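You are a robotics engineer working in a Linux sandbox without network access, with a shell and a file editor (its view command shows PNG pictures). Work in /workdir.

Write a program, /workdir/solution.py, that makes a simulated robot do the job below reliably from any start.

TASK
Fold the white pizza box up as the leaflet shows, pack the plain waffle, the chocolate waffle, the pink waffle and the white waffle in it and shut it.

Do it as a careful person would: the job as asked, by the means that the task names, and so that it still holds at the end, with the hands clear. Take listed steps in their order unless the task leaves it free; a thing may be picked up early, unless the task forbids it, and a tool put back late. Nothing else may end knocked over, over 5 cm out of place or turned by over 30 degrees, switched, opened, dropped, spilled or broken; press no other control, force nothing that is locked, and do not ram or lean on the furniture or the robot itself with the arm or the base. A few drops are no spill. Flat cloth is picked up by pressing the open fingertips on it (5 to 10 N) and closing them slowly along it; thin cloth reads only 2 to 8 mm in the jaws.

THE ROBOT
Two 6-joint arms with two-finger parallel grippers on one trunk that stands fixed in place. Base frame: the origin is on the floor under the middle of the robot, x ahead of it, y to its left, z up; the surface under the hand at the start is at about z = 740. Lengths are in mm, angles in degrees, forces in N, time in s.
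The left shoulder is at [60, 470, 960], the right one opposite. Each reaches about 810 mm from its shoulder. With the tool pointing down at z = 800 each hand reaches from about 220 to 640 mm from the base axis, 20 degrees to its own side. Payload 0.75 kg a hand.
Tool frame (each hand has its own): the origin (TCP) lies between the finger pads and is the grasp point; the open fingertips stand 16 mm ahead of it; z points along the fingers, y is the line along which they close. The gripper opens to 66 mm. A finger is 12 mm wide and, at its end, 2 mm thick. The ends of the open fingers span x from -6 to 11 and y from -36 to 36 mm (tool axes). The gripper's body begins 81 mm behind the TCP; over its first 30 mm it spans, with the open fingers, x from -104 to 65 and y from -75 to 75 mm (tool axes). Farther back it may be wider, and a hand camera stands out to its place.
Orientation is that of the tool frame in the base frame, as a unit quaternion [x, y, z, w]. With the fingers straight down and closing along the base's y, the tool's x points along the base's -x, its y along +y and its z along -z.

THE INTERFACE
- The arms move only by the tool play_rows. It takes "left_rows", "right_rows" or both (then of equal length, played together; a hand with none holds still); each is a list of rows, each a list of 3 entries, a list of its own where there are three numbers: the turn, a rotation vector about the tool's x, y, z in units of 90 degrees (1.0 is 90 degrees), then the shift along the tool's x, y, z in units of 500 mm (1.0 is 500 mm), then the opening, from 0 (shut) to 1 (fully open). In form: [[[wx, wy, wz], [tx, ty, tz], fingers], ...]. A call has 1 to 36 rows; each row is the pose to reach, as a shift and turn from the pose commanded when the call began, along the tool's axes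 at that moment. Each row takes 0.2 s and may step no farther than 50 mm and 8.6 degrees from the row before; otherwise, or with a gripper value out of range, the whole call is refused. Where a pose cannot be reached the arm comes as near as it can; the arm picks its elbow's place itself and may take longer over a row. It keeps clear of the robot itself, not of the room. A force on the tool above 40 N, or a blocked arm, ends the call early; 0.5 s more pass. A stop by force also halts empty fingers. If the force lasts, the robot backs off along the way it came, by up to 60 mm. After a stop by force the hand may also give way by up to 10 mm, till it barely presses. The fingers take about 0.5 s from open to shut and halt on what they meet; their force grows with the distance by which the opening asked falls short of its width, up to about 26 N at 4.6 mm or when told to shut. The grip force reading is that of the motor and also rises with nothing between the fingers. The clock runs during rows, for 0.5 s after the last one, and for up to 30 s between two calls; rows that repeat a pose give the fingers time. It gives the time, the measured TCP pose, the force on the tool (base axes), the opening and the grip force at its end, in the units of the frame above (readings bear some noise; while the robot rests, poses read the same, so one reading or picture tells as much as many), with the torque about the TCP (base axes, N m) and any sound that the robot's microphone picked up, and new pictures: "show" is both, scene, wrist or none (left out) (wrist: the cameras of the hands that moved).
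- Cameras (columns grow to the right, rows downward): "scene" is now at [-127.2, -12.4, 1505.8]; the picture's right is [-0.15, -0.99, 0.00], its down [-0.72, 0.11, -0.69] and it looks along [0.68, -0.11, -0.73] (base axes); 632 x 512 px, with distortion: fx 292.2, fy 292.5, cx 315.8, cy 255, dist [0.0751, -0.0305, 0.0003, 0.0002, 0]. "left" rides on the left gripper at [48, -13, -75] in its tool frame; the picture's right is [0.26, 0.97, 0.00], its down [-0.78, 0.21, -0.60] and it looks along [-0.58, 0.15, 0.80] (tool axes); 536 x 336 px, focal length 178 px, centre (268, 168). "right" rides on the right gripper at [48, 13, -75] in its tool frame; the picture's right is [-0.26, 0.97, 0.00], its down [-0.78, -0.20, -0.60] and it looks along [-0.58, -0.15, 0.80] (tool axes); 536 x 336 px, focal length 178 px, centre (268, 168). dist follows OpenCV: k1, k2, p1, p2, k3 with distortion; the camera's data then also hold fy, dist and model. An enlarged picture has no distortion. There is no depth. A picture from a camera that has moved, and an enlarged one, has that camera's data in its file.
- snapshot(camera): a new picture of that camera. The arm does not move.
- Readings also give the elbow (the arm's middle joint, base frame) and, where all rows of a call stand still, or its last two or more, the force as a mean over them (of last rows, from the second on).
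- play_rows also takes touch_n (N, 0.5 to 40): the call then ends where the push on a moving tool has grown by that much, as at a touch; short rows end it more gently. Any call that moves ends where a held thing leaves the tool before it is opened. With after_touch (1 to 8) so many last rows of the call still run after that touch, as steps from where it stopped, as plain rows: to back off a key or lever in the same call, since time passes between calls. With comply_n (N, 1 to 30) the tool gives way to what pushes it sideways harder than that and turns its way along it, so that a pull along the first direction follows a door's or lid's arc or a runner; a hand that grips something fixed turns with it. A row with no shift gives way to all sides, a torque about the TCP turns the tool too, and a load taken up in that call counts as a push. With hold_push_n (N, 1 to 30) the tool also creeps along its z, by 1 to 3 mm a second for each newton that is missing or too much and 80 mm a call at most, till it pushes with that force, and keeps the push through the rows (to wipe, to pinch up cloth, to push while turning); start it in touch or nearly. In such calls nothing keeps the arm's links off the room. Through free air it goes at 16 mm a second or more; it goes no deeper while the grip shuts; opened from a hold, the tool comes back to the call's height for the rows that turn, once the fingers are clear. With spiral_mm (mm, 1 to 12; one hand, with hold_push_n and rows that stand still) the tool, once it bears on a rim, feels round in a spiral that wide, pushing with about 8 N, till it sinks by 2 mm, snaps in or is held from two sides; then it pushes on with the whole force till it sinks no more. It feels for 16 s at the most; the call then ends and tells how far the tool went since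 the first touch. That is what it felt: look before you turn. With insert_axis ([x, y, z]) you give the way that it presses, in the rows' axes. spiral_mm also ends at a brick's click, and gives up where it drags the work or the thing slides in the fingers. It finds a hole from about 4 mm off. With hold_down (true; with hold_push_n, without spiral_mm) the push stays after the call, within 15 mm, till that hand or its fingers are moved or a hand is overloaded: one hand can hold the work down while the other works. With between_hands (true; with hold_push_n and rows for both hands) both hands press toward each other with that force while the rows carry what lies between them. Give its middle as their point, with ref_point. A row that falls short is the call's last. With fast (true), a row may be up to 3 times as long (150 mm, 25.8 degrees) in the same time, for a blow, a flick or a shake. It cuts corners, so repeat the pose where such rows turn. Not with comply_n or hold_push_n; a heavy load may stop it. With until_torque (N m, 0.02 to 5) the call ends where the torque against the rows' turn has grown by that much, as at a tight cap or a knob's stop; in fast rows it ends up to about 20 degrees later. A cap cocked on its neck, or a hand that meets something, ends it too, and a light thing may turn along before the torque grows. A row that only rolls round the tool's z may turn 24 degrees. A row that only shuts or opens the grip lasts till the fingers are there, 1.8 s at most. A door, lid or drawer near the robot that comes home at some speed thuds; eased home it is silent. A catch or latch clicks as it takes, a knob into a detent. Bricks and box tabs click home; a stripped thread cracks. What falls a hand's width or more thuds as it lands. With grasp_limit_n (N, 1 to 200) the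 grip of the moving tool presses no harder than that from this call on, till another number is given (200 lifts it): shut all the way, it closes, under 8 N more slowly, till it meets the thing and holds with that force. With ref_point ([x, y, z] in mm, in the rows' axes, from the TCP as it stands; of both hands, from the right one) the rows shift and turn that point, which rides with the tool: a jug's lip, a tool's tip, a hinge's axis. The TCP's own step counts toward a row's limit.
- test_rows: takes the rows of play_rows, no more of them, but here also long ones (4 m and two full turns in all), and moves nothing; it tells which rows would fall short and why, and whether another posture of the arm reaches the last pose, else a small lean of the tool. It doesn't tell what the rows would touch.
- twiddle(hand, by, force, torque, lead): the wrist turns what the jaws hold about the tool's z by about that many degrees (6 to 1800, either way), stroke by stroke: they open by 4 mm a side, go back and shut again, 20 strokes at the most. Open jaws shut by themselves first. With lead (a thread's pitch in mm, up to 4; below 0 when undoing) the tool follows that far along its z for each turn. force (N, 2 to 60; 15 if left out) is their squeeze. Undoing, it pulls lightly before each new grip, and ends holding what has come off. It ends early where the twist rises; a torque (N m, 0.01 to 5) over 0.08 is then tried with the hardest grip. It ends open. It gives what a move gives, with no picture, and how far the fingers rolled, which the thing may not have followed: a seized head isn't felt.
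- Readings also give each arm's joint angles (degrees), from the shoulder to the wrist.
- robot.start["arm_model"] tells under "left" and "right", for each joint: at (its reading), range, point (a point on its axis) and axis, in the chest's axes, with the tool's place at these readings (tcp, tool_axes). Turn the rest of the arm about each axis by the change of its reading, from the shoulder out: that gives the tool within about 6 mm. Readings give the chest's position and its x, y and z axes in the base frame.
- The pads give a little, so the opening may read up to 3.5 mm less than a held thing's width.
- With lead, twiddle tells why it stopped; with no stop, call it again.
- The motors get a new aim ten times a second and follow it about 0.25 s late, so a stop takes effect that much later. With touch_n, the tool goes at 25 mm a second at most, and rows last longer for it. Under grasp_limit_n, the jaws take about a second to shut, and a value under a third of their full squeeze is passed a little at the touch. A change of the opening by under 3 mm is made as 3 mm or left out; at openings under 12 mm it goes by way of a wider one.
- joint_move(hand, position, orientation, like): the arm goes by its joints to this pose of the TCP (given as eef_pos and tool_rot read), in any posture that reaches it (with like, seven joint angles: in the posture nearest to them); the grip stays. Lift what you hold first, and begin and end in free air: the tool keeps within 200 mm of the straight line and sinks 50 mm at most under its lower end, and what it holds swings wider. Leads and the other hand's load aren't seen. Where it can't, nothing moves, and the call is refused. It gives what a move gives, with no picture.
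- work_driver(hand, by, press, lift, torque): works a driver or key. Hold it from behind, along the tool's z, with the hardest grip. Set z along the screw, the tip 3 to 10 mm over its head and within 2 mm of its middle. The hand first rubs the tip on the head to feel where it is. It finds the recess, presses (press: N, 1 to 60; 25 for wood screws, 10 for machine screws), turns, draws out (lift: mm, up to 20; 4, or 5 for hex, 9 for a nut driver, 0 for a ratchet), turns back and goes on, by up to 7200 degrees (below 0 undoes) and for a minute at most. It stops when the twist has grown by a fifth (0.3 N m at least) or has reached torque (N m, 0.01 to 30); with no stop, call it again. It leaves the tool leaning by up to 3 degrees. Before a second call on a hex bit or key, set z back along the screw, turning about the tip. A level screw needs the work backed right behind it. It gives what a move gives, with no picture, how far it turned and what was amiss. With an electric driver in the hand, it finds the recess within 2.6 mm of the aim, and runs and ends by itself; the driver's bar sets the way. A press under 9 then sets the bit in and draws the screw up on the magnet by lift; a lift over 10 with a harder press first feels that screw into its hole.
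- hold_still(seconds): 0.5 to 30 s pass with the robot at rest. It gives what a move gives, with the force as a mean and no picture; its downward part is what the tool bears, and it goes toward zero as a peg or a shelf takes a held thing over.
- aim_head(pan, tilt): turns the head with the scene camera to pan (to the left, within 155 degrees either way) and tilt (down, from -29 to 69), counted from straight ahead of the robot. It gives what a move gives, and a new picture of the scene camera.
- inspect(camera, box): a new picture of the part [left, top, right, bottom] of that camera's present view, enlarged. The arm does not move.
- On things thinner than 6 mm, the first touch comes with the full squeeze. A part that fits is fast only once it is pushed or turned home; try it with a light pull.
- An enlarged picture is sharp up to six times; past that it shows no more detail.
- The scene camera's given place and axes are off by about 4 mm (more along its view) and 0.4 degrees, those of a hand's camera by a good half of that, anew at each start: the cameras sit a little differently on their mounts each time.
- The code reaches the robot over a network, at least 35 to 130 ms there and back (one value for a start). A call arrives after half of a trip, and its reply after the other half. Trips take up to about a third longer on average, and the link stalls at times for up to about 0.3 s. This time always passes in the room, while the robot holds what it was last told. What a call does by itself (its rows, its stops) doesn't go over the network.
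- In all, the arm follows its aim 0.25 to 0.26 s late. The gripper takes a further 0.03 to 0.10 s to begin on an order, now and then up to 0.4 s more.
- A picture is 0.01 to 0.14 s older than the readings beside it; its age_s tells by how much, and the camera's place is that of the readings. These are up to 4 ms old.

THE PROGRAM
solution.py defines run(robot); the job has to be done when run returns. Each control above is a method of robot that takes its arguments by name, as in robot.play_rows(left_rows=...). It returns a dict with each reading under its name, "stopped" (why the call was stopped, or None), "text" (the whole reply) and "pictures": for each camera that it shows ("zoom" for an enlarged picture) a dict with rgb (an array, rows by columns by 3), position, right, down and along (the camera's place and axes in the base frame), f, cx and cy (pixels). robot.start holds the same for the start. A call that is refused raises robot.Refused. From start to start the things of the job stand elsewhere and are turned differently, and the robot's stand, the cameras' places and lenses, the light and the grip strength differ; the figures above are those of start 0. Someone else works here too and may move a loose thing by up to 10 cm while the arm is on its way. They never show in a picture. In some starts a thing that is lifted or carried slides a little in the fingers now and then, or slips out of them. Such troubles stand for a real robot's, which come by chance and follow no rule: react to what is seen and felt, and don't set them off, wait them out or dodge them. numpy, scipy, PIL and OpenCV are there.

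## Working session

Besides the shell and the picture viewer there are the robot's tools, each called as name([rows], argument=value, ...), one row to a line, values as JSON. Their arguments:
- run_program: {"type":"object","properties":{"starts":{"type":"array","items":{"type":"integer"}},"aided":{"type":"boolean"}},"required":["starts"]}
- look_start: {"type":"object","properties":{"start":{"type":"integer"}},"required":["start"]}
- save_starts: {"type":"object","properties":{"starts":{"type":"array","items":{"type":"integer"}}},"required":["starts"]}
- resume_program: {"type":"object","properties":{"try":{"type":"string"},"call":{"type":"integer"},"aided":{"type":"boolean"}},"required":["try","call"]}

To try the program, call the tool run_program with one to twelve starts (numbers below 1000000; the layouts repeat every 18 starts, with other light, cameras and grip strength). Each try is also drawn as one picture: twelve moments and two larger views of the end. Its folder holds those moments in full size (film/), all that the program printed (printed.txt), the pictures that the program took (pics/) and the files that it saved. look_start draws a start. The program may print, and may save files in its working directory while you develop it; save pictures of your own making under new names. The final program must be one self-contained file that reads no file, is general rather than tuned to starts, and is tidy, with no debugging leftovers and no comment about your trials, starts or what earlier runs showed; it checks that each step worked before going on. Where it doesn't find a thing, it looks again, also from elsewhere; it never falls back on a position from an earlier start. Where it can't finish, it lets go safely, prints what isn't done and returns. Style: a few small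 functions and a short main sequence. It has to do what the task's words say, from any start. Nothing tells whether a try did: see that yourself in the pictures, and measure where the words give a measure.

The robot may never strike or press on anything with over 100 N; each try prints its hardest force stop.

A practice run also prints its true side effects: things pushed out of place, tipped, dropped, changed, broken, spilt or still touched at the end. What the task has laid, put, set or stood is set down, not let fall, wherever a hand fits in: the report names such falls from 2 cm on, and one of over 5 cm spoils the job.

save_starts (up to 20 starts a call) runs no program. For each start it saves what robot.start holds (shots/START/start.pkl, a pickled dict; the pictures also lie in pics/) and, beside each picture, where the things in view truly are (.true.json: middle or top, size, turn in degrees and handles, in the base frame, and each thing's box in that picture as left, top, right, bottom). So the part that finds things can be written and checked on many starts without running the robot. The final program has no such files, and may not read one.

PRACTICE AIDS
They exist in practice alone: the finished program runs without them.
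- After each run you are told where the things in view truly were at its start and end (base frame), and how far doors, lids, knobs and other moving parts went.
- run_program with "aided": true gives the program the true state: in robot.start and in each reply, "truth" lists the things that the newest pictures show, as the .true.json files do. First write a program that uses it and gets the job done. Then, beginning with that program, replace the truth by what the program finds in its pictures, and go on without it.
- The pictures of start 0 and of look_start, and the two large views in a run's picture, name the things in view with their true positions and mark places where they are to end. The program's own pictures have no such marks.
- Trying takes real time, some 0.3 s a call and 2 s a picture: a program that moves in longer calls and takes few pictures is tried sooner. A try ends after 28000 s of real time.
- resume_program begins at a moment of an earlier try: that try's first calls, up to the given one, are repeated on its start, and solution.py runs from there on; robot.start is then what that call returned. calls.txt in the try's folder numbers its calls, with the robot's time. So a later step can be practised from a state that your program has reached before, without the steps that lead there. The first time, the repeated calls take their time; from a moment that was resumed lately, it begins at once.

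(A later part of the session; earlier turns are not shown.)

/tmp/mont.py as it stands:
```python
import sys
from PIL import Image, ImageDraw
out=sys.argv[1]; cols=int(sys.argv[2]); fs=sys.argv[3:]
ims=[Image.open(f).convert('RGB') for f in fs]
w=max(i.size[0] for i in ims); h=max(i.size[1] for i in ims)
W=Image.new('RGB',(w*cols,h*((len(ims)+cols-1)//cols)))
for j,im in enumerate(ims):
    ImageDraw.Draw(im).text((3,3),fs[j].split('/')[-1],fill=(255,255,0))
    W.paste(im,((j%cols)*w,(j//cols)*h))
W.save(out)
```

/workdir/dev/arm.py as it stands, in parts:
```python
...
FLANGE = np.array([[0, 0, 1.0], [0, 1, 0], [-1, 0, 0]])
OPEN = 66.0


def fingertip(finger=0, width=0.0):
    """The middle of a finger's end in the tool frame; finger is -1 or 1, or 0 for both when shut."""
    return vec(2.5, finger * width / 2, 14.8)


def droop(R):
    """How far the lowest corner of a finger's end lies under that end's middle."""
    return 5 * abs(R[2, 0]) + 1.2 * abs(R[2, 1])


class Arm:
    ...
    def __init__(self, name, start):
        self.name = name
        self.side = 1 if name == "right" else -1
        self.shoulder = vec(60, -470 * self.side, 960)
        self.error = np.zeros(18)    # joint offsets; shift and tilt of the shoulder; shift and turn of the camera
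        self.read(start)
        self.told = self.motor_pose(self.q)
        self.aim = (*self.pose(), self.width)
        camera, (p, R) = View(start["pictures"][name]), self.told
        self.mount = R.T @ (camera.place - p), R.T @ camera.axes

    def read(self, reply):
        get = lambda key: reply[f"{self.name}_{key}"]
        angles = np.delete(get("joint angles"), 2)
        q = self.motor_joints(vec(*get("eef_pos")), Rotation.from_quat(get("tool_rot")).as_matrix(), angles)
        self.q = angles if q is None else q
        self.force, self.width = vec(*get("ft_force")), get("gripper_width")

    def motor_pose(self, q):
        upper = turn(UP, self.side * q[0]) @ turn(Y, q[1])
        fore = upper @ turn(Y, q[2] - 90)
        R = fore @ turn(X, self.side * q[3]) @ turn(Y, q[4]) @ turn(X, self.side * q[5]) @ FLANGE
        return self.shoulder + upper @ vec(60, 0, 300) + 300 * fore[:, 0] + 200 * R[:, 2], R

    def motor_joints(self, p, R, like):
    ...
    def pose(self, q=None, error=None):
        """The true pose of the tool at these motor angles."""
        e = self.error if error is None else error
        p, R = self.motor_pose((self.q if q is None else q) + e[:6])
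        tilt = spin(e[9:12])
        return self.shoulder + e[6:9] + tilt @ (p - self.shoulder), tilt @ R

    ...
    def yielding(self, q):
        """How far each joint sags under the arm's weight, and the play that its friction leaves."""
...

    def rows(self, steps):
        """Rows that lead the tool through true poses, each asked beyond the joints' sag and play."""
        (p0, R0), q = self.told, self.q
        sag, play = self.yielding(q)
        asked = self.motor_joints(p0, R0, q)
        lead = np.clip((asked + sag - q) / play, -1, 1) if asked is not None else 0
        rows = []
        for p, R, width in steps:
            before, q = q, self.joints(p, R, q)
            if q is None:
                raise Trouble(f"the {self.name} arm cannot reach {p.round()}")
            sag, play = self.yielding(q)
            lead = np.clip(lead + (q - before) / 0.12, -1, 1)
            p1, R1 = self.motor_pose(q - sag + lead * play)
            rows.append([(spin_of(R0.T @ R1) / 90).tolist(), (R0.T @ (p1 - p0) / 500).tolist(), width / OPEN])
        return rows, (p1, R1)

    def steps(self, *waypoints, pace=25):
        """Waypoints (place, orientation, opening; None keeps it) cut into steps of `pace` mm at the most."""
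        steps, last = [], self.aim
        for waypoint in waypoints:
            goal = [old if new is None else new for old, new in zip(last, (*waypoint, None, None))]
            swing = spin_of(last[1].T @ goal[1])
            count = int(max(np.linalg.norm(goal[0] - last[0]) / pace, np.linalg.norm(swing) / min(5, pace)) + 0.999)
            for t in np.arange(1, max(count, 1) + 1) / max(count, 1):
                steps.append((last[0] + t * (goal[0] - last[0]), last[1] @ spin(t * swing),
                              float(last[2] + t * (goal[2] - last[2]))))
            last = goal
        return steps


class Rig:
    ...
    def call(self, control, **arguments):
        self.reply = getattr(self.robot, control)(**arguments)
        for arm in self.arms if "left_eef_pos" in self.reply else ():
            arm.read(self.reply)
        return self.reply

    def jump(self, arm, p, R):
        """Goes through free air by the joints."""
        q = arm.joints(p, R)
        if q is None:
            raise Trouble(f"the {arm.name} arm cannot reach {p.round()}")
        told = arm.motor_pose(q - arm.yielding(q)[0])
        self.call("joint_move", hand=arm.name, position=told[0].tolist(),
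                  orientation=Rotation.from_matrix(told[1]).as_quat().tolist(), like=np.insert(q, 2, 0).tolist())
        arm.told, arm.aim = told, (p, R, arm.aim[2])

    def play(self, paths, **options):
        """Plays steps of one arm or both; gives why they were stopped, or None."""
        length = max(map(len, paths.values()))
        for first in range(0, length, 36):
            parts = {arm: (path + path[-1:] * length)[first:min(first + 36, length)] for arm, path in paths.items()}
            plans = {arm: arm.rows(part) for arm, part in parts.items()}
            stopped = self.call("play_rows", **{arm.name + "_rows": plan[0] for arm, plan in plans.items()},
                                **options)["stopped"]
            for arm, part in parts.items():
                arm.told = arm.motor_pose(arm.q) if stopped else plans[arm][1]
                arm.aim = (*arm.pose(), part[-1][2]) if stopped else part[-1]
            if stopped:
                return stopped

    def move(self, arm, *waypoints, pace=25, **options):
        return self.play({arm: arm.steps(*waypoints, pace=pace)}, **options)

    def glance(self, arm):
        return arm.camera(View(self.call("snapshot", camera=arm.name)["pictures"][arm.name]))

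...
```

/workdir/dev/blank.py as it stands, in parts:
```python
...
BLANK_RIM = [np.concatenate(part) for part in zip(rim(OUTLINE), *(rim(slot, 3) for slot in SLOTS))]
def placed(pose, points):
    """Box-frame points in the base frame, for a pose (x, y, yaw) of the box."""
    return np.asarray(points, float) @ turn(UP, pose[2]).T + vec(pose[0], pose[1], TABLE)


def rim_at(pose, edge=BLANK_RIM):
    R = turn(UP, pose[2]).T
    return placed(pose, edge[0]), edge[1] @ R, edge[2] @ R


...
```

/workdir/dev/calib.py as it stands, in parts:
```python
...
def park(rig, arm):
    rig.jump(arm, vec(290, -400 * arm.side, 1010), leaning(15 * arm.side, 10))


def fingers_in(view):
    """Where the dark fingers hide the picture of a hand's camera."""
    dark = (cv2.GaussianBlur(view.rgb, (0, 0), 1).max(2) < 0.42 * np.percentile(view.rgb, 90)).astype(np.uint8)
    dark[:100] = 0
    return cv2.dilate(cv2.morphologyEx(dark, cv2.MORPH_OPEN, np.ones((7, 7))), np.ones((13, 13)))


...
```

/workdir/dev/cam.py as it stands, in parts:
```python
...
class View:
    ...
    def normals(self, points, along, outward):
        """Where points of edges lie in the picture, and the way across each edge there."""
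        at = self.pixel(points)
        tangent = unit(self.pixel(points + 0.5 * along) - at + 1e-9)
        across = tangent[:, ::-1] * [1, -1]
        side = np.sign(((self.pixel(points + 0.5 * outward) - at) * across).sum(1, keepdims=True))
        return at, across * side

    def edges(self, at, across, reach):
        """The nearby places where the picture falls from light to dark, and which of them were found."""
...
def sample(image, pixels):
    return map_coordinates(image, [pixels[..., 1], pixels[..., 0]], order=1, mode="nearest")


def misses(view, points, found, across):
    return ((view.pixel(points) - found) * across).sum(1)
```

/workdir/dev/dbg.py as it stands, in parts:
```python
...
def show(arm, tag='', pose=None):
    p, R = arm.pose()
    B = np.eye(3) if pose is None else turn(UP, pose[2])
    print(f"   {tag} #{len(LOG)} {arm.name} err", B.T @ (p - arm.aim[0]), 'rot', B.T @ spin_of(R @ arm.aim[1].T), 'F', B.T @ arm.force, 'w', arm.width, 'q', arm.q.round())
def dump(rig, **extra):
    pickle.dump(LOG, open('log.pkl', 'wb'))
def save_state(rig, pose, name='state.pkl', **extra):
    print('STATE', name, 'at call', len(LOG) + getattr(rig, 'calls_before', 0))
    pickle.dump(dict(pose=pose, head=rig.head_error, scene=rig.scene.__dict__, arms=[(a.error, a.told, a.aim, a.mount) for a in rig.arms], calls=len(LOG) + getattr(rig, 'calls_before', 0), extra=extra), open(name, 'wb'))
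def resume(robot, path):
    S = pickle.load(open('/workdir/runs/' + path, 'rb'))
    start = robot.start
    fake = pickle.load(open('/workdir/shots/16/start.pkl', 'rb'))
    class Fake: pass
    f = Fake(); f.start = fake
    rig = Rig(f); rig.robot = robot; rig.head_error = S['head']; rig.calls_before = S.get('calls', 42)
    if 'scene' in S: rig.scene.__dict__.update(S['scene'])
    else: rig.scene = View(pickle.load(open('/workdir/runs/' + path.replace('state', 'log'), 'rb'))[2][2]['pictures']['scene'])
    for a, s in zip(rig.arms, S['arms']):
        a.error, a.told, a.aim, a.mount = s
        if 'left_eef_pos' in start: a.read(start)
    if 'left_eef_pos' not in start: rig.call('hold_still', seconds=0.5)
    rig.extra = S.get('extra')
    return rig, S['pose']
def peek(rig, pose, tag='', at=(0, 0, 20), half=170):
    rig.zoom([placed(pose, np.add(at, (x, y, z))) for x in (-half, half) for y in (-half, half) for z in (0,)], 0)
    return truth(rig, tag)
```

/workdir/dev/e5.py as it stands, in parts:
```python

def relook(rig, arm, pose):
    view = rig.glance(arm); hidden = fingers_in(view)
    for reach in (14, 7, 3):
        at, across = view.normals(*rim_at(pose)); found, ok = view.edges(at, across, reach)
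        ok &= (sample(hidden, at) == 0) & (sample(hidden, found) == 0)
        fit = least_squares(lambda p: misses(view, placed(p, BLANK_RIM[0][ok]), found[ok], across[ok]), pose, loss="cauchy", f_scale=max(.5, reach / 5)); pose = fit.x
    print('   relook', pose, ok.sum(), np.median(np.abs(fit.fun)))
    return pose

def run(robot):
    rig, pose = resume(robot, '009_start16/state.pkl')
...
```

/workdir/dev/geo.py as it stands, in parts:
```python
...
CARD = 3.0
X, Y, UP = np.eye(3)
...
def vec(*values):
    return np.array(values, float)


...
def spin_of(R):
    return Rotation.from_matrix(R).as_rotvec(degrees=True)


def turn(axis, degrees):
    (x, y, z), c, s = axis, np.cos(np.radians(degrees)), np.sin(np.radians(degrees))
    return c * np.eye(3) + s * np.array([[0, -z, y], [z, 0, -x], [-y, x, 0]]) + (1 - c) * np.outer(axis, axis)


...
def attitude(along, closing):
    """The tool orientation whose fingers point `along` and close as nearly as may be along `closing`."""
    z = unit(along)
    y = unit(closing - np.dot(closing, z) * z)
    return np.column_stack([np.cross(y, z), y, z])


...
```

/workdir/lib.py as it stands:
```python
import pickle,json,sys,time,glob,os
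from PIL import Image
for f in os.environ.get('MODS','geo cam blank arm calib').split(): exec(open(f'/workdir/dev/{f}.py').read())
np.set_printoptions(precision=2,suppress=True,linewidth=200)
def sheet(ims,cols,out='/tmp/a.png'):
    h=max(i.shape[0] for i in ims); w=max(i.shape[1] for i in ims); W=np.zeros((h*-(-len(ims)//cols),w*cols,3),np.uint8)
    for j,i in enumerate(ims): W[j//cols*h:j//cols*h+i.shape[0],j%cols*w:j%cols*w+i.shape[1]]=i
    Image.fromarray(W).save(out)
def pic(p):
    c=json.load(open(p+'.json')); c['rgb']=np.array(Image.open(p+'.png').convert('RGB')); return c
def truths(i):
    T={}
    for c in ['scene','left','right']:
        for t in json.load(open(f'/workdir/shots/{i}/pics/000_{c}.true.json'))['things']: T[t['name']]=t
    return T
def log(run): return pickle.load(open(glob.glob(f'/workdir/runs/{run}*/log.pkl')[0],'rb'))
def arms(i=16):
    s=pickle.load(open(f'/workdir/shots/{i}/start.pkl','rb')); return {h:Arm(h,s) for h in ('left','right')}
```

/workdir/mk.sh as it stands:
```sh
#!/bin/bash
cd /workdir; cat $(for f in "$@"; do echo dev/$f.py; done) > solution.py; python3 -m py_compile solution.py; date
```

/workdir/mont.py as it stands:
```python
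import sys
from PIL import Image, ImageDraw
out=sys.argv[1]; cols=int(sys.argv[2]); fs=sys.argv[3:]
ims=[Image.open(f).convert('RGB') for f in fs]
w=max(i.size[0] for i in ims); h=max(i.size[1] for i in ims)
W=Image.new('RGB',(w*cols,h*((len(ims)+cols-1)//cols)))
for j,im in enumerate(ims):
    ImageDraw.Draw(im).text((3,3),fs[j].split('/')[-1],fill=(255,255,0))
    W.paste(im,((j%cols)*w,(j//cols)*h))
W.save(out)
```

```bash
cd /workdir && cat > kfit.py <<'E'
exec(open('/workdir/lib.py').read())
A=arms()
def jac(a,q):
    p,R=a.motor_pose(q); J=[]
    for i in range(6):
        p1,R1=a.motor_pose(q+np.eye(6)[i]*.01); J.append(np.r_[(p1-p)/1000,np.radians(spin_of(R1@R.T))]/np.radians(.01))
    return np.array(J)
L=log('013')
for (c,s,r),(c2,s2,r2) in zip(L[:-1],L[1:]):
    if c!='play_rows': continue
    for h,a in A.items():
        q,a.error,_,_=s[h]; aim,told=s2[h][2:]
        if aim[0][2]>770: continue
        qc=a.motor_joints(*told,q); F=np.r_[r[h+'_ft_force'],r[h+'_ft_torque']]
        print(h,'F',F,'err',a.pose(q)[0]-aim[0],'dq',q-qc-a.yielding(q)[0],'tau',jac(a,q)@F, r['stopped'] and 'STOP')
E
python3 kfit.py
```

```text
left F [ 1.2  -1.7   2.5   0.06  0.12  0.04] err [-3.98  1.82 -0.85] dq [ 0.05 -0.7  -0.07 -0.3   0.41  0.61] tau [ 0.22 -0.98 -1.07  0.12 -0.21  0.04] None
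left F [-3.4   2.1   2.2   0.09  0.11 -0.05] err [-2.09  0.42 -0.5 ] dq [ 0.16 -0.69  0.89  0.12  0.09 -0.22] tau [ 0.01  0.3   1.7  -0.05  0.97 -0.05] None
left F [-9.8   5.5  27.4   0.1   0.19  0.03] err [-1.69  0.42  4.2 ] dq [ 0.12 -1.54  0.82  0.46  1.   -0.56] tau [-0.01 -5.59  1.8   0.04  2.84  0.02] None
left F [-11.2    5.8   26.6   -0.06  -0.04   0.06] err [-2.09  0.95  3.4 ] dq [ 0.12 -1.32  0.66  0.3   1.31 -0.17] tau [ 0.08 -5.36  2.25  0.13  2.81  0.06] None
left F [ 0.1  -0.8   0.9   0.05  0.   -0.03] err [0. 0. 0.] dq [ 0.   -0.76  0.07  0.    0.01  0.  ] tau [ 0.22 -0.34 -0.32  0.02 -0.07 -0.03] STOP
right F [-0.6   0.7   2.7   0.02  0.16  0.12] err [-3.65 -2.48 -2.5 ] dq [-0.11 -0.52  0.11 -0.4   0.17  0.28] tau [ 0.45 -0.8  -0.32  0.02  0.34 -0.06] None
right F [-1.4  -1.    3.5   0.02  0.17  0.1 ] err [-0.3   0.47  0.36] dq [-0.05 -0.74  0.69  0.75  0.09 -0.86] tau [ 0.14 -0.77  0.26 -0.04  0.4  -0.03] None
right F [ -9.6  -11.9   23.6   -0.15   0.35   0.19] err [-0.04  0.47  4.19] dq [-0.22 -1.44  0.86  0.87  0.61 -1.21] tau [-0.92 -5.13  2.56 -0.43  1.37 -0.07] None
right F [9.5  4.9  4.9  0.16 0.05 0.09] err [8.43 0.42 7.05] dq [-0.79 -0.71 -0.89  0.77 -0.01 -0.38] tau [-0.72 -3.94 -5.83  0.5  -0.97 -0.04] None
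right F [-13.9  -12.9   24.7   -0.09   0.3    0.01] err [-1.77 -3.65  3.43] dq [-0.74 -1.59  1.29  0.43  0.45 -0.41] tau [-0.38 -4.75  4.2  -0.33  2.13  0.08] None
right F [-1.6  -0.8   0.9   0.02  0.11  0.  ] err [0. 0. 0.] dq [ 0.   -0.8   0.03  0.   -0.03 -0.  ] tau [ 0.15  0.12  0.72 -0.01  0.37  0.04] STOP
```

```bash
cd /workdir
python3 - <<'E'
s=open('/workdir/dev/arm.py').read()
s=s.replace('''OPEN = 66.0
''','''STIFFNESS = vec(2.0, 5.5, 4.0, 0.7, 2.7, 0.5)    # of the joints, N m per degree
OPEN = 66.0
FREE = np.zeros(3)
''')
s=s.replace("self.aim = (*self.pose(), self.width)","self.aim = (*self.pose(), self.width, FREE)")
s=s.replace('''    def rows(self, steps):''','''    def bracing(self, q, push):
        """How far beyond these angles the joints have to be asked for the fingertips to give this push."""
        if not push.any():
            return 0
        tips = np.array([p + R @ fingertip() for p, R in map(self.motor_pose, q + np.eye(7, 6) * 0.1)])
        return (tips[:6] - tips[6]) @ push / 1000 / np.radians(0.1) / STIFFNESS

    def rows(self, steps):''')
s=s.replace("for p, R, width in steps:","for p, R, width, push in steps:")
s=s.replace('''            sag, play = self.yielding(q)
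            lead = np.clip(lead + (q - before)''','''            sag, play = self.yielding(q)
            q = q + self.bracing(q, push)
            lead = np.clip(lead + (q - before)''')
s=s.replace('''Waypoints (place, orientation, opening; None keeps it)''','''Waypoints (place, orientation, opening, push; None keeps it)''')
s=s.replace("(*waypoint, None, None))]","(*waypoint, None, None, None))]")
s=s.replace('''            count = int(max(np.linalg.norm(goal[0] - last[0]) / pace, np.linalg.norm(swing) / min(5, pace)) + 0.999)
''','''            count = int(max(np.linalg.norm(goal[0] - last[0]) / pace, np.linalg.norm(swing) / min(5, pace),
                            np.linalg.norm(goal[3] - last[3]) / 8) + 0.999)
''')
s=s.replace("float(last[2] + t * (goal[2] - last[2]))))","float(last[2] + t * (goal[2] - last[2])), last[3] + t * (goal[3] - last[3])))")
s=s.replace("(p, R, arm.aim[2])","(p, R, arm.aim[2], FREE)").replace("(*arm.pose(), part[-1][2])","(*arm.pose(), part[-1][2], FREE)")
open('/workdir/dev/arm.py','w').write(s)
s=open('/workdir/dev/dbg.py').read()
s=s.replace("a.error, a.told, a.aim, a.mount = s","a.error, a.told, a.aim, a.mount = s; a.aim = (*a.aim, FREE)[:4]")
s+='''
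def relook(rig, arm, pose):
    view = rig.glance(arm); hidden = fingers_in(view)
    for reach in (14, 7, 3):
        at, across = view.normals(*rim_at(pose)); found, ok = view.edges(at, across, reach)
        ok &= (sample(hidden, at) == 0) & (sample(hidden, found) == 0)
        fit = least_squares(lambda p: misses(view, placed(p, BLANK_RIM[0][ok]), found[ok], across[ok]), pose, loss="cauchy", f_scale=max(.5, reach / 5)); pose = fit.x
    print('   relook', pose, ok.sum(), np.median(np.abs(fit.fun)))
    return pose
'''
open('/workdir/dev/dbg.py','w').write(s)
E
cat > dev/e8.py <<'E'


def run(robot):
    rig, pose = resume(robot, '009_start16/state.pkl')
    L, Rt = rig.left, rig.right
    B = turn(UP, pose[2]); W = lambda *p: placed(pose, p)
    try:
        def hand(theta, width, X_=98, z=CARD):
            R = attitude(B @ vec(np.sin(np.radians(theta)), 0, -np.cos(np.radians(theta))), B @ X)
            if R[1, 0] < 0: R = R @ turn(UP, 180)
            sgn = np.sign(R[:, 1] @ B[:, 0])
            return W(X_, -10, z + droop(R)) - R @ fingertip(-sgn, width), R
        t0 = -1.8
        rig.jump(L, *hand(t0, 66, z=50)); rig.move(L, (*hand(t0, 66, z=10), 66), pace=12)
        rig.move(L, hand(t0, 66, z=3), pace=2); show(L, 'near', pose)
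        rig.move(L, (None, None, None, -10 * UP), pace=2); show(L, 'press', pose)
        rig.move(L, (None, None, 0), *[()] * 6, grasp_limit_n=8); show(L, 'shut', pose); print(rig.reply['left_finger_force'])
        rig.glance(L); peek(rig, pose)
        w = L.width
        for a in (5, 12, 25, 35, 45):
            rig.move(L, (*hand(a, w, 98 + (66 - w) / 2), 0, -14 * UP), pace=3); show(L, f'a{a}', pose); T = peek(rig, pose)
            if a in (12, 45): rig.glance(L)
            if a == 25 and T['right side']['now'] < 5: return
        rig.move(L, (*hand(45, 66, 98), 66), (), (), pace=3); peek(rig, pose, 'released'); rig.glance(L)
    finally:
        dump(rig); save_state(rig, pose)
E
./mk.sh geo cam blank arm calib dbg e8
```

```text
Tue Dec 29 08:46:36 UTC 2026
```

resume_program(try="009_start16", call=42, aided=true)

```text
start 16: the program crashed; ended at 64 s after 4 calls; force stops 0; side effects: waffle box is still touched; picture: runs/014_start16/film.png
truly, at the start (base frame, mm): white pizza box middle [408.0, 100.0, 741.0], turned 178.0 degrees; plain waffle middle [346.0, -306.0, 760.0], turned -92.0 degrees; white pizza box inside top [408.0, 98.0, 743.0], turned 178.0 degrees; chocolate waffle middle [430.0, -314.0, 760.0], turned -99.0 degrees; pink waffle middle [513.0, -322.0, 760.0], turned -93.0 degrees; white waffle middle [597.0, -330.0, 760.0], turned -97.0 degrees; power valve middle [350.0, -453.0, 792.0], turned -90.0 degrees; power valve middle [415.0, -453.0, 792.0], turned -90.0 degrees; power valve middle [480.0, -453.0, 792.0], turned -90.0 degrees; waffle board middle [472.0, -318.0, 745.0], turned -95.0 degrees; rectifier valve middle [415.0, -518.0, 792.0], turned -90.0 degrees; small valve middle [260.0,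 -445.0, 778.0], turned -90.0 degrees; white pizza box back wall middle [404.0, -4.0, 741.0], turned to -0.0 degrees (shut 90.0, open 0.0); white pizza box right back ear middle [273.0, 2.0, 741.0], turned to 0.0 degrees (shut 90.0, open 0.0); white pizza box right side middle [277.0, 105.0, 741.0], turned to 0.0 degrees (shut 90.0, open 0.0); small valve middle [350.0, -518.0, 778.0], turned -90.0 degrees
truly, at the end (base frame, mm): white pizza box middle [408.0, 100.0, 741.0], turned 178.0 degrees; plain waffle middle [346.0, -306.0, 760.0], turned -92.0 degrees; white pizza box inside top [408.0, 98.0, 743.0], turned 178.0 degrees; chocolate waffle middle [430.0, -314.0, 760.0], turned -99.0 degrees; pink waffle middle [513.0, -322.0, 760.0], turned -93.0 degrees; white waffle middle [597.0, -330.0, 760.0], turned -97.0 degrees; white pizza box right side middle [277.0, 105.0, 741.0], turned to 0.0 degrees (shut 90.0, open 0.0); white pizza box right front ear middle [281.0, 210.0, 742.0], turned to 0.0 degrees (shut 90.0, open 0.0); white pizza box right back ear middle [273.0, 2.0, 741.0], turned to 0.0 degrees (shut 90.0, open 0.0); white pizza box front wall middle [412.0, 204.0, 742.0], turned to 0.0 degrees (shut 90.0, open 0.0); white pizza box back wall middle [404.0, -4.0, 741.0], turned to 0.0 degrees (shut 90.0, open 0.0); white pizza box wall top middle [414.0, 233.0, 742.0], turned to -0.0 degrees (shut 90.0, open 0.0); white pizza box inner wall middle [415.0, 260.0, 742.0], turned to -0.0 degrees (shut 90.0, open 0.0); white pizza box right lid wing middle [279.0, -101.0, 741.0], turned to 0.0 degrees (shut 90.0, open 0.0); power valve middle [350.0, -453.0, 792.0], turned -90.0 degrees; small valve middle [260.0, -445.0, 778.0], turned -90.0 degrees
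truly, parts that move: white pizza box back wall turns from 90 (shut) to 0 (open) degrees: -0 at the start, -0 to -0 on the way, 0 at the end; white pizza box right back ear turns from 90 (shut) to 0 (open) degrees: 0 at the start, 0 to 0 on the way, 0 at the end; white pizza box right side turns from 90 (shut) to 0 (open) degrees: 0 at the start, 0 to 0 on the way, 0 at the end; white pizza box right front ear turns from 90 (shut) to 0 (open) degrees: -0 at the start, -0 to -0 on the way, 0 at the end; white pizza box front wall turns from 90 (shut) to 0 (open) degrees: -0 at the start, -0 to -0 on the way, 0 at the end; white pizza box wall top turns from 90 (shut) to 0 (open) degrees: -0 at the start, -0 to -0 on the way, -0 at the end; white pizza box inner wall turns from 90 (shut) to 0 (open) degrees: -0 at the start, -0 to -0 on the way, -0 at the end; white pizza box right lid wing turns from 90 (shut) to 0 (open) degrees: 0 at the start, 0 to 0 on the way, 0 at the end
   near #3 left err [-0.1 -1.3 -0.3] rot [-0.3  0.   0.1] F [ 2.6 -5.3  4.2] w 66.0 q [ 59.  34. 103.  -4.  46. -33.]
   press #4 left err [-1.1 -0.  -0.2] rot [ 0.1  0.4 -0. ] F [-3.4  3.  15. ] w 66.0 q [ 59.  34. 103.  -4.  46. -33.]
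STATE state.pkl at call 46
Traceback (most recent call last):
  File "solution.py", line 543, in run
    rig.move(L, (None, None, 0), *[()] * 6, grasp_limit_n=8); show(L, 'shut', pose); print(rig.reply['left_finger_force'])
    ~~~~~~~~^^^^^^^^^^^^^^^^^^^^^^^^^^^^^^^^^^^^^^^^^^^^^^^^
  File "solution.py", line 374, in move
    return self.play({arm: arm.steps(*waypoints, pace=pace)}, **options)
                           ~~~~~~~~~^^^^^^^^^^^^^^^^^^^^^^^
  File "solution.py", line 325, in steps
    np.linalg.norm(goal[3] - last[3]) / 8) + 0.999)
                   ~~~~^^^
IndexError: list index out of range
```

```bash
cd /workdir && sed -i 's/(\*waypoint, None, None, None))\]/(*waypoint, None, None, None, None))]/' dev/arm.py && ./mk.sh geo cam blank arm calib dbg e8
```

```text
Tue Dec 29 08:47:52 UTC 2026
```

resume_program(try="009_start16", call=42, aided=true)

```text
start 16: the program ran to its end; ended at 73 s after 14 calls; force stops 0; side effects: none; picture: runs/015_start16/film.png
truly, at the start (base frame, mm): white pizza box middle [408.0, 100.0, 741.0], turned 178.0 degrees; plain waffle middle [346.0, -306.0, 760.0], turned -92.0 degrees; white pizza box inside top [408.0, 98.0, 743.0], turned 178.0 degrees; chocolate waffle middle [430.0, -314.0, 760.0], turned -99.0 degrees; pink waffle middle [513.0, -322.0, 760.0], turned -93.0 degrees; white waffle middle [597.0, -330.0, 760.0], turned -97.0 degrees; power valve middle [350.0, -453.0, 792.0], turned -90.0 degrees; power valve middle [415.0, -453.0, 792.0], turned -90.0 degrees; power valve middle [480.0, -453.0, 792.0], turned -90.0 degrees; waffle board middle [472.0, -318.0, 745.0], turned -95.0 degrees; rectifier valve middle [415.0, -518.0, 792.0], turned -90.0 degrees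; small valve middle [260.0, -445.0, 778.0], turned -90.0 degrees; white pizza box back wall middle [404.0, -4.0, 741.0], turned to -0.0 degrees (shut 90.0, open 0.0); white pizza box right back ear middle [273.0, 2.0, 741.0], turned to 0.0 degrees (shut 90.0, open 0.0); white pizza box right side middle [277.0, 105.0, 741.0], turned to 0.0 degrees (shut 90.0, open 0.0); small valve middle [350.0, -518.0, 778.0], turned -90.0 degrees
truly, at the end (base frame, mm): white pizza box middle [390.0, 109.0, 742.0], turned 178.0 degrees; plain waffle middle [346.0, -306.0, 760.0], turned -92.0 degrees; white pizza box inside top [390.0, 107.0, 743.0], turned 178.0 degrees; chocolate waffle middle [430.0, -314.0, 760.0], turned -99.0 degrees; pink waffle middle [513.0, -322.0, 760.0], turned -93.0 degrees; white waffle middle [597.0, -330.0, 760.0], turned -97.0 degrees; white pizza box right side middle [258.0, 112.0, 742.0], turned to 0.1 degrees (shut 90.0, open 0.0); white pizza box right front ear middle [261.0, 217.0, 742.0], turned to 0.0 degrees (shut 90.0, open 0.0); white pizza box right back ear middle [256.0, 9.0, 742.0], turned to 0.0 degrees (shut 90.0, open 0.0); white pizza box front wall middle [393.0, 213.0, 742.0], turned to 0.0 degrees (shut 90.0, open 0.0); white pizza box back wall middle [387.0, 4.0, 742.0], turned to 0.0 degrees (shut 90.0, open 0.0); white pizza box wall top middle [393.0, 241.0, 742.0], turned to -0.0 degrees (shut 90.0, open 0.0); white pizza box inner wall middle [394.0, 269.0, 742.0], turned to -0.0 degrees (shut 90.0, open 0.0); white pizza box right lid wing middle [263.0, -94.0, 742.0], turned to 0.0 degrees (shut 90.0, open 0.0); power valve middle [350.0, -453.0, 792.0], turned -90.0 degrees; white pizza box left side middle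 [521.0, 105.0, 742.0], turned to 0.0 degrees (shut 90.0, open 0.0)
truly, parts that move: white pizza box back wall turns from 90 (shut) to 0 (open) degrees: -0 at the start, -0 to -0 on the way, 0 at the end; white pizza box right back ear turns from 90 (shut) to 0 (open) degrees: 0 at the start, 0 to 0 on the way, 0 at the end; white pizza box right side turns from 90 (shut) to 0 (open) degrees: 0 at the start, 0 to 7.8 on the way, 0.1 at the end; white pizza box right front ear turns from 90 (shut) to 0 (open) degrees: -0 at the start, -0 to -0 on the way, 0 at the end; white pizza box front wall turns from 90 (shut) to 0 (open) degrees: -0 at the start, -0 to -0 on the way, 0 at the end; white pizza box wall top turns from 90 (shut) to 0 (open) degrees: -0 at the start, -0 to -0 on the way, -0 at the end; white pizza box inner wall turns from 90 (shut) to 0 (open) degrees: -0 at the start, -0 to -0 on the way, -0 at the end; white pizza box right lid wing turns from 90 (shut) to 0 (open) degrees: 0 at the start, 0 to 0 on the way, 0 at the end
   near #3 left err [0.6 0.7 0.4] rot [ 0.2 -0.1  0.1] F [ 1.2 -2.9  2.9] w 66.0 q [ 59.  34. 103.  -4.  46. -33.]
   press #4 left err [ 0.6  0.2 -0.1] rot [ 0.1  0.1 -0.1] F [-2.9  3.8 15.3] w 66.0 q [ 59.  34. 103.  -4.  46. -33.]
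   shut #5 left err [-1.9 -1.  -0.1] rot [ 0.   0.4 -0.5] F [-2.7  2.1 10.9] w 57.1 q [ 59.  34. 103.  -4.  46. -33.]
5.3
   TRUTH  t None Rs=0 RFe=0 RBe=0 fw=0 bw=0 top=-0 iw=-0 Rw=0 [([406.0, 101.0, 741.0], 178.0, 0)]
   a5 #8 left err [-1.6 -0.8 -0.2] rot [-0.   0.3 -0.4] F [ 2.5 -4.  15.2] w 56.4 q [ 56.  35.  99.   3.  53. -41.]
   TRUTH  t None Rs=8 RFe=0 RBe=0 fw=0 bw=0 top=-0 iw=-0 Rw=0 [([406.0, 101.0, 741.0], 178.0, 0)]
   a12 #10 left err [-4.7 -1.4 -1.8] rot [ 0.1  0.4 -0.3] F [-2.2 -0.2  9.6] w 43.2 q [ 53.  38.  94.   9.  60. -47.]
   TRUTH  t None Rs=0 RFe=0 RBe=0 fw=0 bw=0 top=-0 iw=-0 Rw=0 [([403.0, 103.0, 741.0], 178.0, 0)]
   a25 #13 left err [  1.1  -7.8 -11.5] rot [-1.5 -0.5 -0.5] F [-0.1 -1.7  1.5] w 0.0 q [ 49.  45.  85.  16.  74. -54.]
   TRUTH  t None Rs=0 RFe=0 RBe=0 fw=0 bw=0 top=-0 iw=-0 Rw=0 Ls=0 lid=-0 [([390.0, 109.0, 742.0], 178.0, 0)]
STATE state.pkl at call 56
```

```bash
cd /workdir && cd runs/015_start16/pics; python3 /workdir/mont.py /tmp/a.png 2 $(ls *left.png | tail -2) $(ls *zoom.png | tail -4 | head -2); cd /workdir; python3 - <<'E'
exec(open('/workdir/lib.py').read())
for c,s,r in log('015')[3:11]:
    if c=='play_rows': print(r['t'],r['left_finger_force'],r['left_gripper_width'],r['left_ft_torque'], [l for l in r['text'].split('\n') if ':' not in l or not l.startswith(('left','right','chest','head','t:','truth'))][:3])
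E
```

```text
63.5 0.0 66.0 [0.15, -0.45, 0.1] []
65.7 5.3 57.1 [-0.21, -0.49, -0.08] []
67.8 9.2 56.4 [-0.04, -0.71, -0.07] []
69.8 0.5 43.2 [0.02, -0.32, -0.04] []
```

View /tmp/a.png

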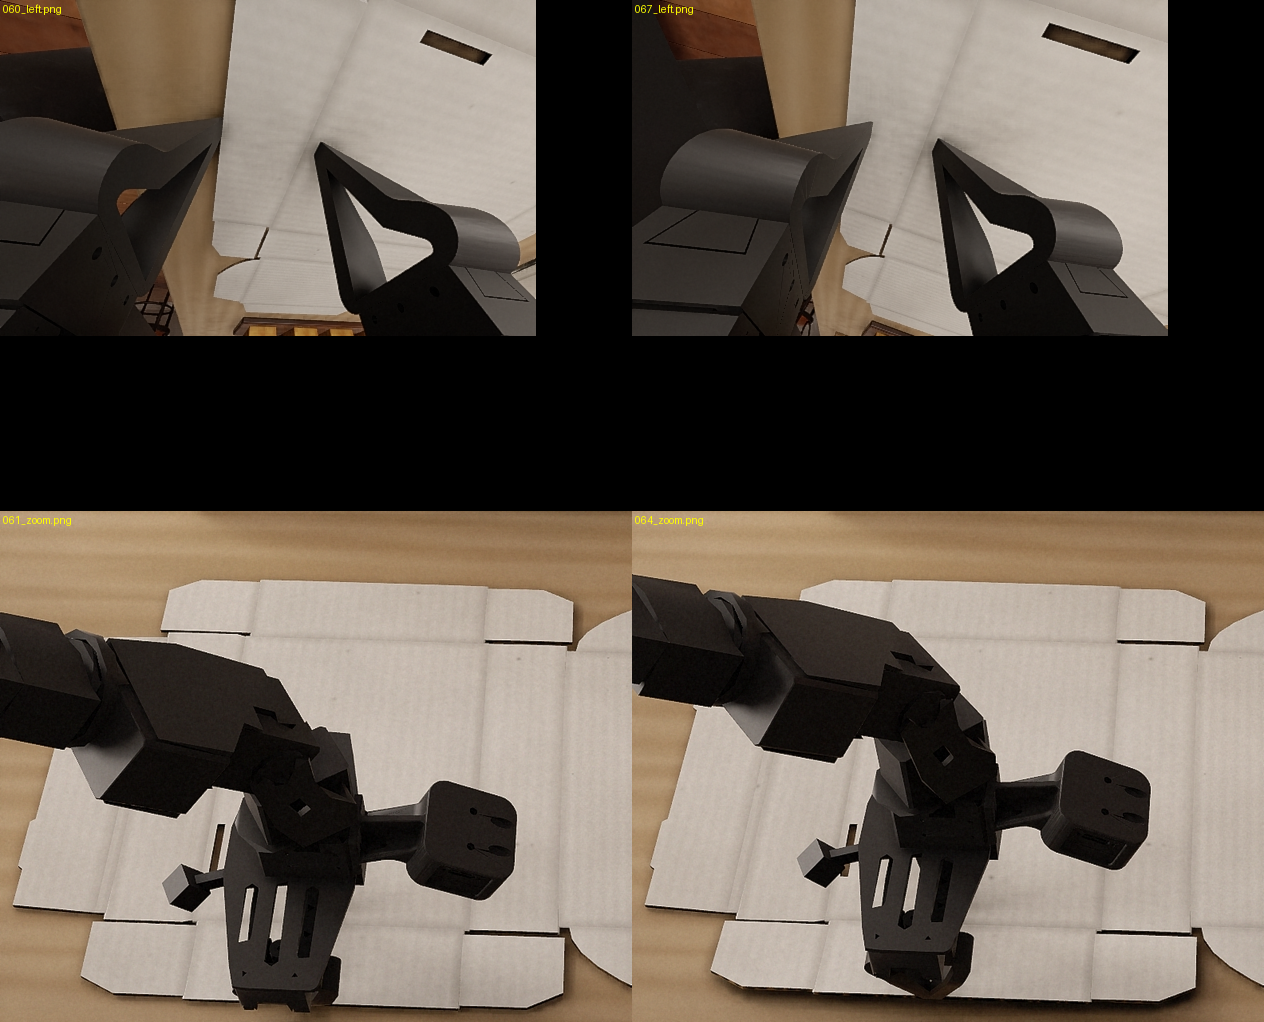

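```bash
cd /workdir && cat > dev/e8.py <<'E'


def run(robot):
    rig, pose = resume(robot, '009_start16/state.pkl')
    L, Rt = rig.left, rig.right
    B = turn(UP, pose[2]); W = lambda *p: placed(pose, p)
    try:
        def hand(theta, width, X_=98, z=CARD):
            R = attitude(B @ vec(np.sin(np.radians(theta)), 0, -np.cos(np.radians(theta))), B @ X)
            if R[1, 0] < 0: R = R @ turn(UP, 180)
            sgn = np.sign(R[:, 1] @ B[:, 0])
            return W(X_, -10, z + droop(R)) - R @ fingertip(-sgn, width), R
        t0 = -2.2
        rig.jump(L, *hand(t0, 66, z=50))
        for grip, press, pace in ((14, 16, 4), (22, 22, 4), (200, 26, 5)):
            rig.move(L, (*hand(t0, 66, z=40), 66, FREE)); pose = relook(rig, L, pose); B = turn(UP, pose[2])
            rig.move(L, (*hand(t0, 66, z=10), 66), pace=12)
            rig.move(L, hand(t0, 66, z=3), pace=2)
            rig.move(L, (None, None, None, -press * UP), pace=2); show(L, 'press', pose)
            rig.move(L, (None, None, 48), *[()] * 3, grasp_limit_n=grip); show(L, 'shut', pose); print(rig.reply['left_finger_force'])
            w = L.width
            rig.move(L, *[(*hand(a, w, 98 + (66 - w) / 2), 48, -press * UP) for a in np.arange(t0 + pace, 31, pace)], pace=25); show(L, 'a30', pose); print(rig.reply['left_finger_force']); T = peek(rig, pose)
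            if T['right side']['now'] > 10: break
        else: return
        rig.glance(L)
        rig.move(L, *[(*hand(a, w, 98 + (66 - w) / 2), 48, -press * UP) for a in (35, 40, 45)], pace=25); show(L, 'a45', pose); peek(rig, pose)
        rig.move(L, (*hand(45, 66, 98), 66), (), (), pace=3); peek(rig, pose, 'released'); rig.glance(L)
    finally:
        dump(rig); save_state(rig, pose)
E
./mk.sh geo cam blank arm calib dbg e8
```

```text
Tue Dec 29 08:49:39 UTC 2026
```

resume_program(try="009_start16", call=42, aided=true)

```text
start 16: the program ran to its end; ended at 83 s after 23 calls; force stops 0; side effects: waffle box is still touched; waffle box right side is still touched; picture: runs/016_start16/film.png
truly, at the start (base frame, mm): white pizza box middle [408.0, 100.0, 741.0], turned 178.0 degrees; plain waffle middle [346.0, -306.0, 760.0], turned -92.0 degrees; white pizza box inside top [408.0, 98.0, 743.0], turned 178.0 degrees; chocolate waffle middle [430.0, -314.0, 760.0], turned -99.0 degrees; pink waffle middle [513.0, -322.0, 760.0], turned -93.0 degrees; white waffle middle [597.0, -330.0, 760.0], turned -97.0 degrees; power valve middle [350.0, -453.0, 792.0], turned -90.0 degrees; power valve middle [415.0, -453.0, 792.0], turned -90.0 degrees; power valve middle [480.0, -453.0, 792.0], turned -90.0 degrees; waffle board middle [472.0, -318.0, 745.0], turned -95.0 degrees; rectifier valve middle [415.0, -518.0, 792.0], turned -90.0 degrees; small valve middle [260.0, -445.0, 778.0], turned -90.0 degrees; white pizza box back wall middle [404.0, -4.0, 741.0], turned to -0.0 degrees (shut 90.0, open 0.0); white pizza box right back ear middle [273.0, 2.0, 741.0], turned to 0.0 degrees (shut 90.0, open 0.0); white pizza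 box right side middle [277.0, 105.0, 741.0], turned to 0.0 degrees (shut 90.0, open 0.0); small valve middle [350.0, -518.0, 778.0], turned -90.0 degrees
truly, at the end (base frame, mm): white pizza box middle [406.0, 103.0, 742.0], turned 177.0 degrees; plain waffle middle [346.0, -306.0, 760.0], turned -92.0 degrees; white pizza box inside top [406.0, 101.0, 743.0], turned 177.0 degrees; chocolate waffle middle [430.0, -314.0, 760.0], turned -99.0 degrees; pink waffle middle [513.0, -322.0, 760.0], turned -93.0 degrees; white waffle middle [597.0, -330.0, 760.0], turned -97.0 degrees; white pizza box right side middle [276.0, 109.0, 750.0], turned to 20.8 degrees (shut 90.0, open 0.0); white pizza box right front ear middle [282.0, 214.0, 750.0], turned to 0.0 degrees (shut 90.0, open 0.0); white pizza box right back ear middle [272.0, 5.0, 750.0], turned to 0.0 degrees (shut 90.0, open 0.0); white pizza box front wall middle [411.0, 207.0, 742.0], turned to 0.1 degrees (shut 90.0, open 0.0); white pizza box back wall middle [401.0, -1.0, 742.0], turned to 0.0 degrees (shut 90.0, open 0.0); white pizza box wall top middle [413.0, 235.0, 742.0], turned to -0.0 degrees (shut 90.0, open 0.0); white pizza box inner wall middle [414.0, 263.0, 742.0], turned to -0.0 degrees (shut 90.0, open 0.0); white pizza box right lid wing middle [275.0, -98.0, 742.0], turned to 0.0 degrees (shut 90.0, open 0.0); power valve middle [350.0, -453.0, 792.0], turned -90.0 degrees; small valve middle [260.0, -445.0, 778.0], turned -90.0 degrees
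truly, parts that move: white pizza box back wall turns from 90 (shut) to 0 (open) degrees: -0 at the start, -0 to -0 on the way, 0 at the end; white pizza box right back ear turns from 90 (shut) to 0 (open) degrees: 0 at the start, 0 to 0 on the way, 0 at the end; white pizza box right side turns from 90 (shut) to 0 (open) degrees: 0 at the start, 0 to 39.3 on the way, 20.8 at the end; white pizza box right front ear turns from 90 (shut) to 0 (open) degrees: -0 at the start, -0 to -0 on the way, 0 at the end; white pizza box front wall turns from 90 (shut) to 0 (open) degrees: -0 at the start, -0 to 0.1 on the way, 0.1 at the end; white pizza box wall top turns from 90 (shut) to 0 (open) degrees: -0 at the start, -0 to -0 on the way, -0 at the end; white pizza box inner wall turns from 90 (shut) to 0 (open) degrees: -0 at the start, -0 to -0 on the way, -0 at the end; white pizza box right lid wing turns from 90 (shut) to 0 (open) degrees: 0 at the start, 0 to 0 on the way, 0 at the end
   relook [414.4 102.5 177.6] 194 0.18832038428794082
   press #6 left err [-0.7 -2.  -0.1] rot [0.2 0.3 0.2] F [-1.5  1.2 22. ] w 66.0 q [ 59.  33. 104.  -5.  45. -32.]
   shut #7 left err [-2.7 -2.8  0.1] rot [ 0.2  0.3 -0.3] F [-3.2  1.7 17.4] w 58.1 q [ 58.  33. 104.  -5.  45. -33.]
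12.6
   a30 #8 left err [-2.9 -1.7 -3.2] rot [-0.1  1.  -0.6] F [ 1.3 -1.8 12.5] w 47.3 q [ 47.  46.  81.  18.  79. -55.]
0.1
   TRUTH  t None Rs=6 RFe=0 RBe=0 fw=0 bw=0 top=-0 iw=-0 Rw=0 [([407.0, 101.0, 741.0], 178.0, 0)]
   relook [411.5 104.5 177.5] 192 0.18517948511303772
   press #14 left err [-0.1  0.3 -0.1] rot [ 0.2  0.3 -0.1] F [-2.   2.9 28.2] w 66.0 q [ 59.  33. 104.  -5.  45. -32.]
   shut #15 left err [-2.1 -0.8  0.1] rot [ 0.2  0.3 -0.7] F [-3.4  3.7 23.8] w 56.4 q [ 59.  33. 104.  -5.  45. -33.]
19.5
   a30 #16 left err [-0.6  0.7 -2.2] rot [-0.3  1.1 -0.8] F [ 3.1 -0.4 19.3] w 50.0 q [ 48.  46.  82.  18.  79. -55.]
6.3
   TRUTH  t None Rs=39 RFe=0 RBe=0 fw=0 bw=0 top=-0 iw=-0 Rw=0 [([405.0, 103.0, 741.0], 177.0, 0)]
   a45 #19 left err [ 0.8 -0.2 -4.2] rot [-0.7  0.8 -0.9] F [ 1.   1.6 18.9] w 46.2 q [ 44.  55.  68.  24.  97. -57.]
   TRUTH  t None Rs=22 RFe=0 RBe=0 fw=0 bw=0 top=-0 iw=-0 Rw=0 lid=-0 [([406.0, 103.0, 742.0], 177.0, 0)]
   TRUTH released t None Rs=21 RFe=0 RBe=0 fw=0 bw=0 top=-0 iw=-0 Rw=0 lid=-0 [([406.0, 103.0, 742.0], 177.0, 0)]
STATE state.pkl at call 65
```

```bash
cd /workdir
cat > dev/e8.py <<'E'


def run(robot):
    rig, pose = resume(robot, '009_start16/state.pkl')
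    L, Rt = rig.left, rig.right
    B = turn(UP, pose[2]); W = lambda *p: placed(pose, p)
    try:
        def hand(theta, width, X_=98, z=CARD):
            R = attitude(B @ vec(np.sin(np.radians(theta)), 0, -np.cos(np.radians(theta))), B @ X)
            if R[1, 0] < 0: R = R @ turn(UP, 180)
            sgn = np.sign(R[:, 1] @ B[:, 0])
            return W(X_, -10, z + droop(R)) - R @ fingertip(-sgn, width), R
        t0 = -2.2; press = 22
        rig.jump(L, *hand(t0, 66, z=50))
        rig.move(L, (*hand(t0, 66, z=10), 66), pace=12)
        rig.move(L, hand(t0, 66, z=3), (None, None, None, -press * UP), pace=2); show(L, 'press', pose)
        rig.move(L, (None, None, 40), *[()] * 3, grasp_limit_n=20); show(L, 'shut', pose); print(rig.reply['left_finger_force'])
        w = L.width
        rig.move(L, *[(*hand(a, w - a / 10, 98 + (66 - w) / 2), 40, -press * UP) for a in np.arange(t0 + 4, 48, 4)], pace=25); show(L, 'a46', pose); print(rig.reply['left_finger_force']); T = peek(rig, pose)
        rig.move(L, (*hand(45, 66, 100), 66), (None, None, None, FREE), pace=3); peek(rig, pose, 'released')
        rig.move(L, hand(45, 66, 92, 8), hand(0, 66, 88, 8), pace=5); peek(rig, pose, 'back'); rig.glance(L)
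        press = 16
        rig.move(L, hand(0, 66, 88), (None, None, None, -press * UP), pace=2); show(L, 'press', pose)
        for w in np.arange(62, 54, -4):
            rig.move(L, (*hand(0, w, 88), w), pace=2, grasp_limit_n=10)
        show(L, 'shut', pose); print(rig.reply['left_finger_force']); peek(rig, pose)
        for a, w in ((10, 53), (20, 44), (27, 33), (32, 20)):
            rig.move(L, (*hand(a, w, 88), w - 3), pace=2); show(L, f'a{a}', pose); print(rig.reply['left_finger_force']); peek(rig, pose)
        rig.glance(L)
        rig.move(L, (*hand(32, 60, 88), 60), (None, None, None, FREE), pace=3); peek(rig, pose, 'released')
        rig.move(L, hand(15, 60, 85, 10), hand(10, 60, 80, 70), pace=8); park(rig, L); peek(rig, pose)
        rig.call('hold_still', seconds=30); peek(rig, pose)
    finally:
        dump(rig); save_state(rig, pose)
E
./mk.sh geo cam blank arm calib dbg e8
```

```text
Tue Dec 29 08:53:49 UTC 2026
```

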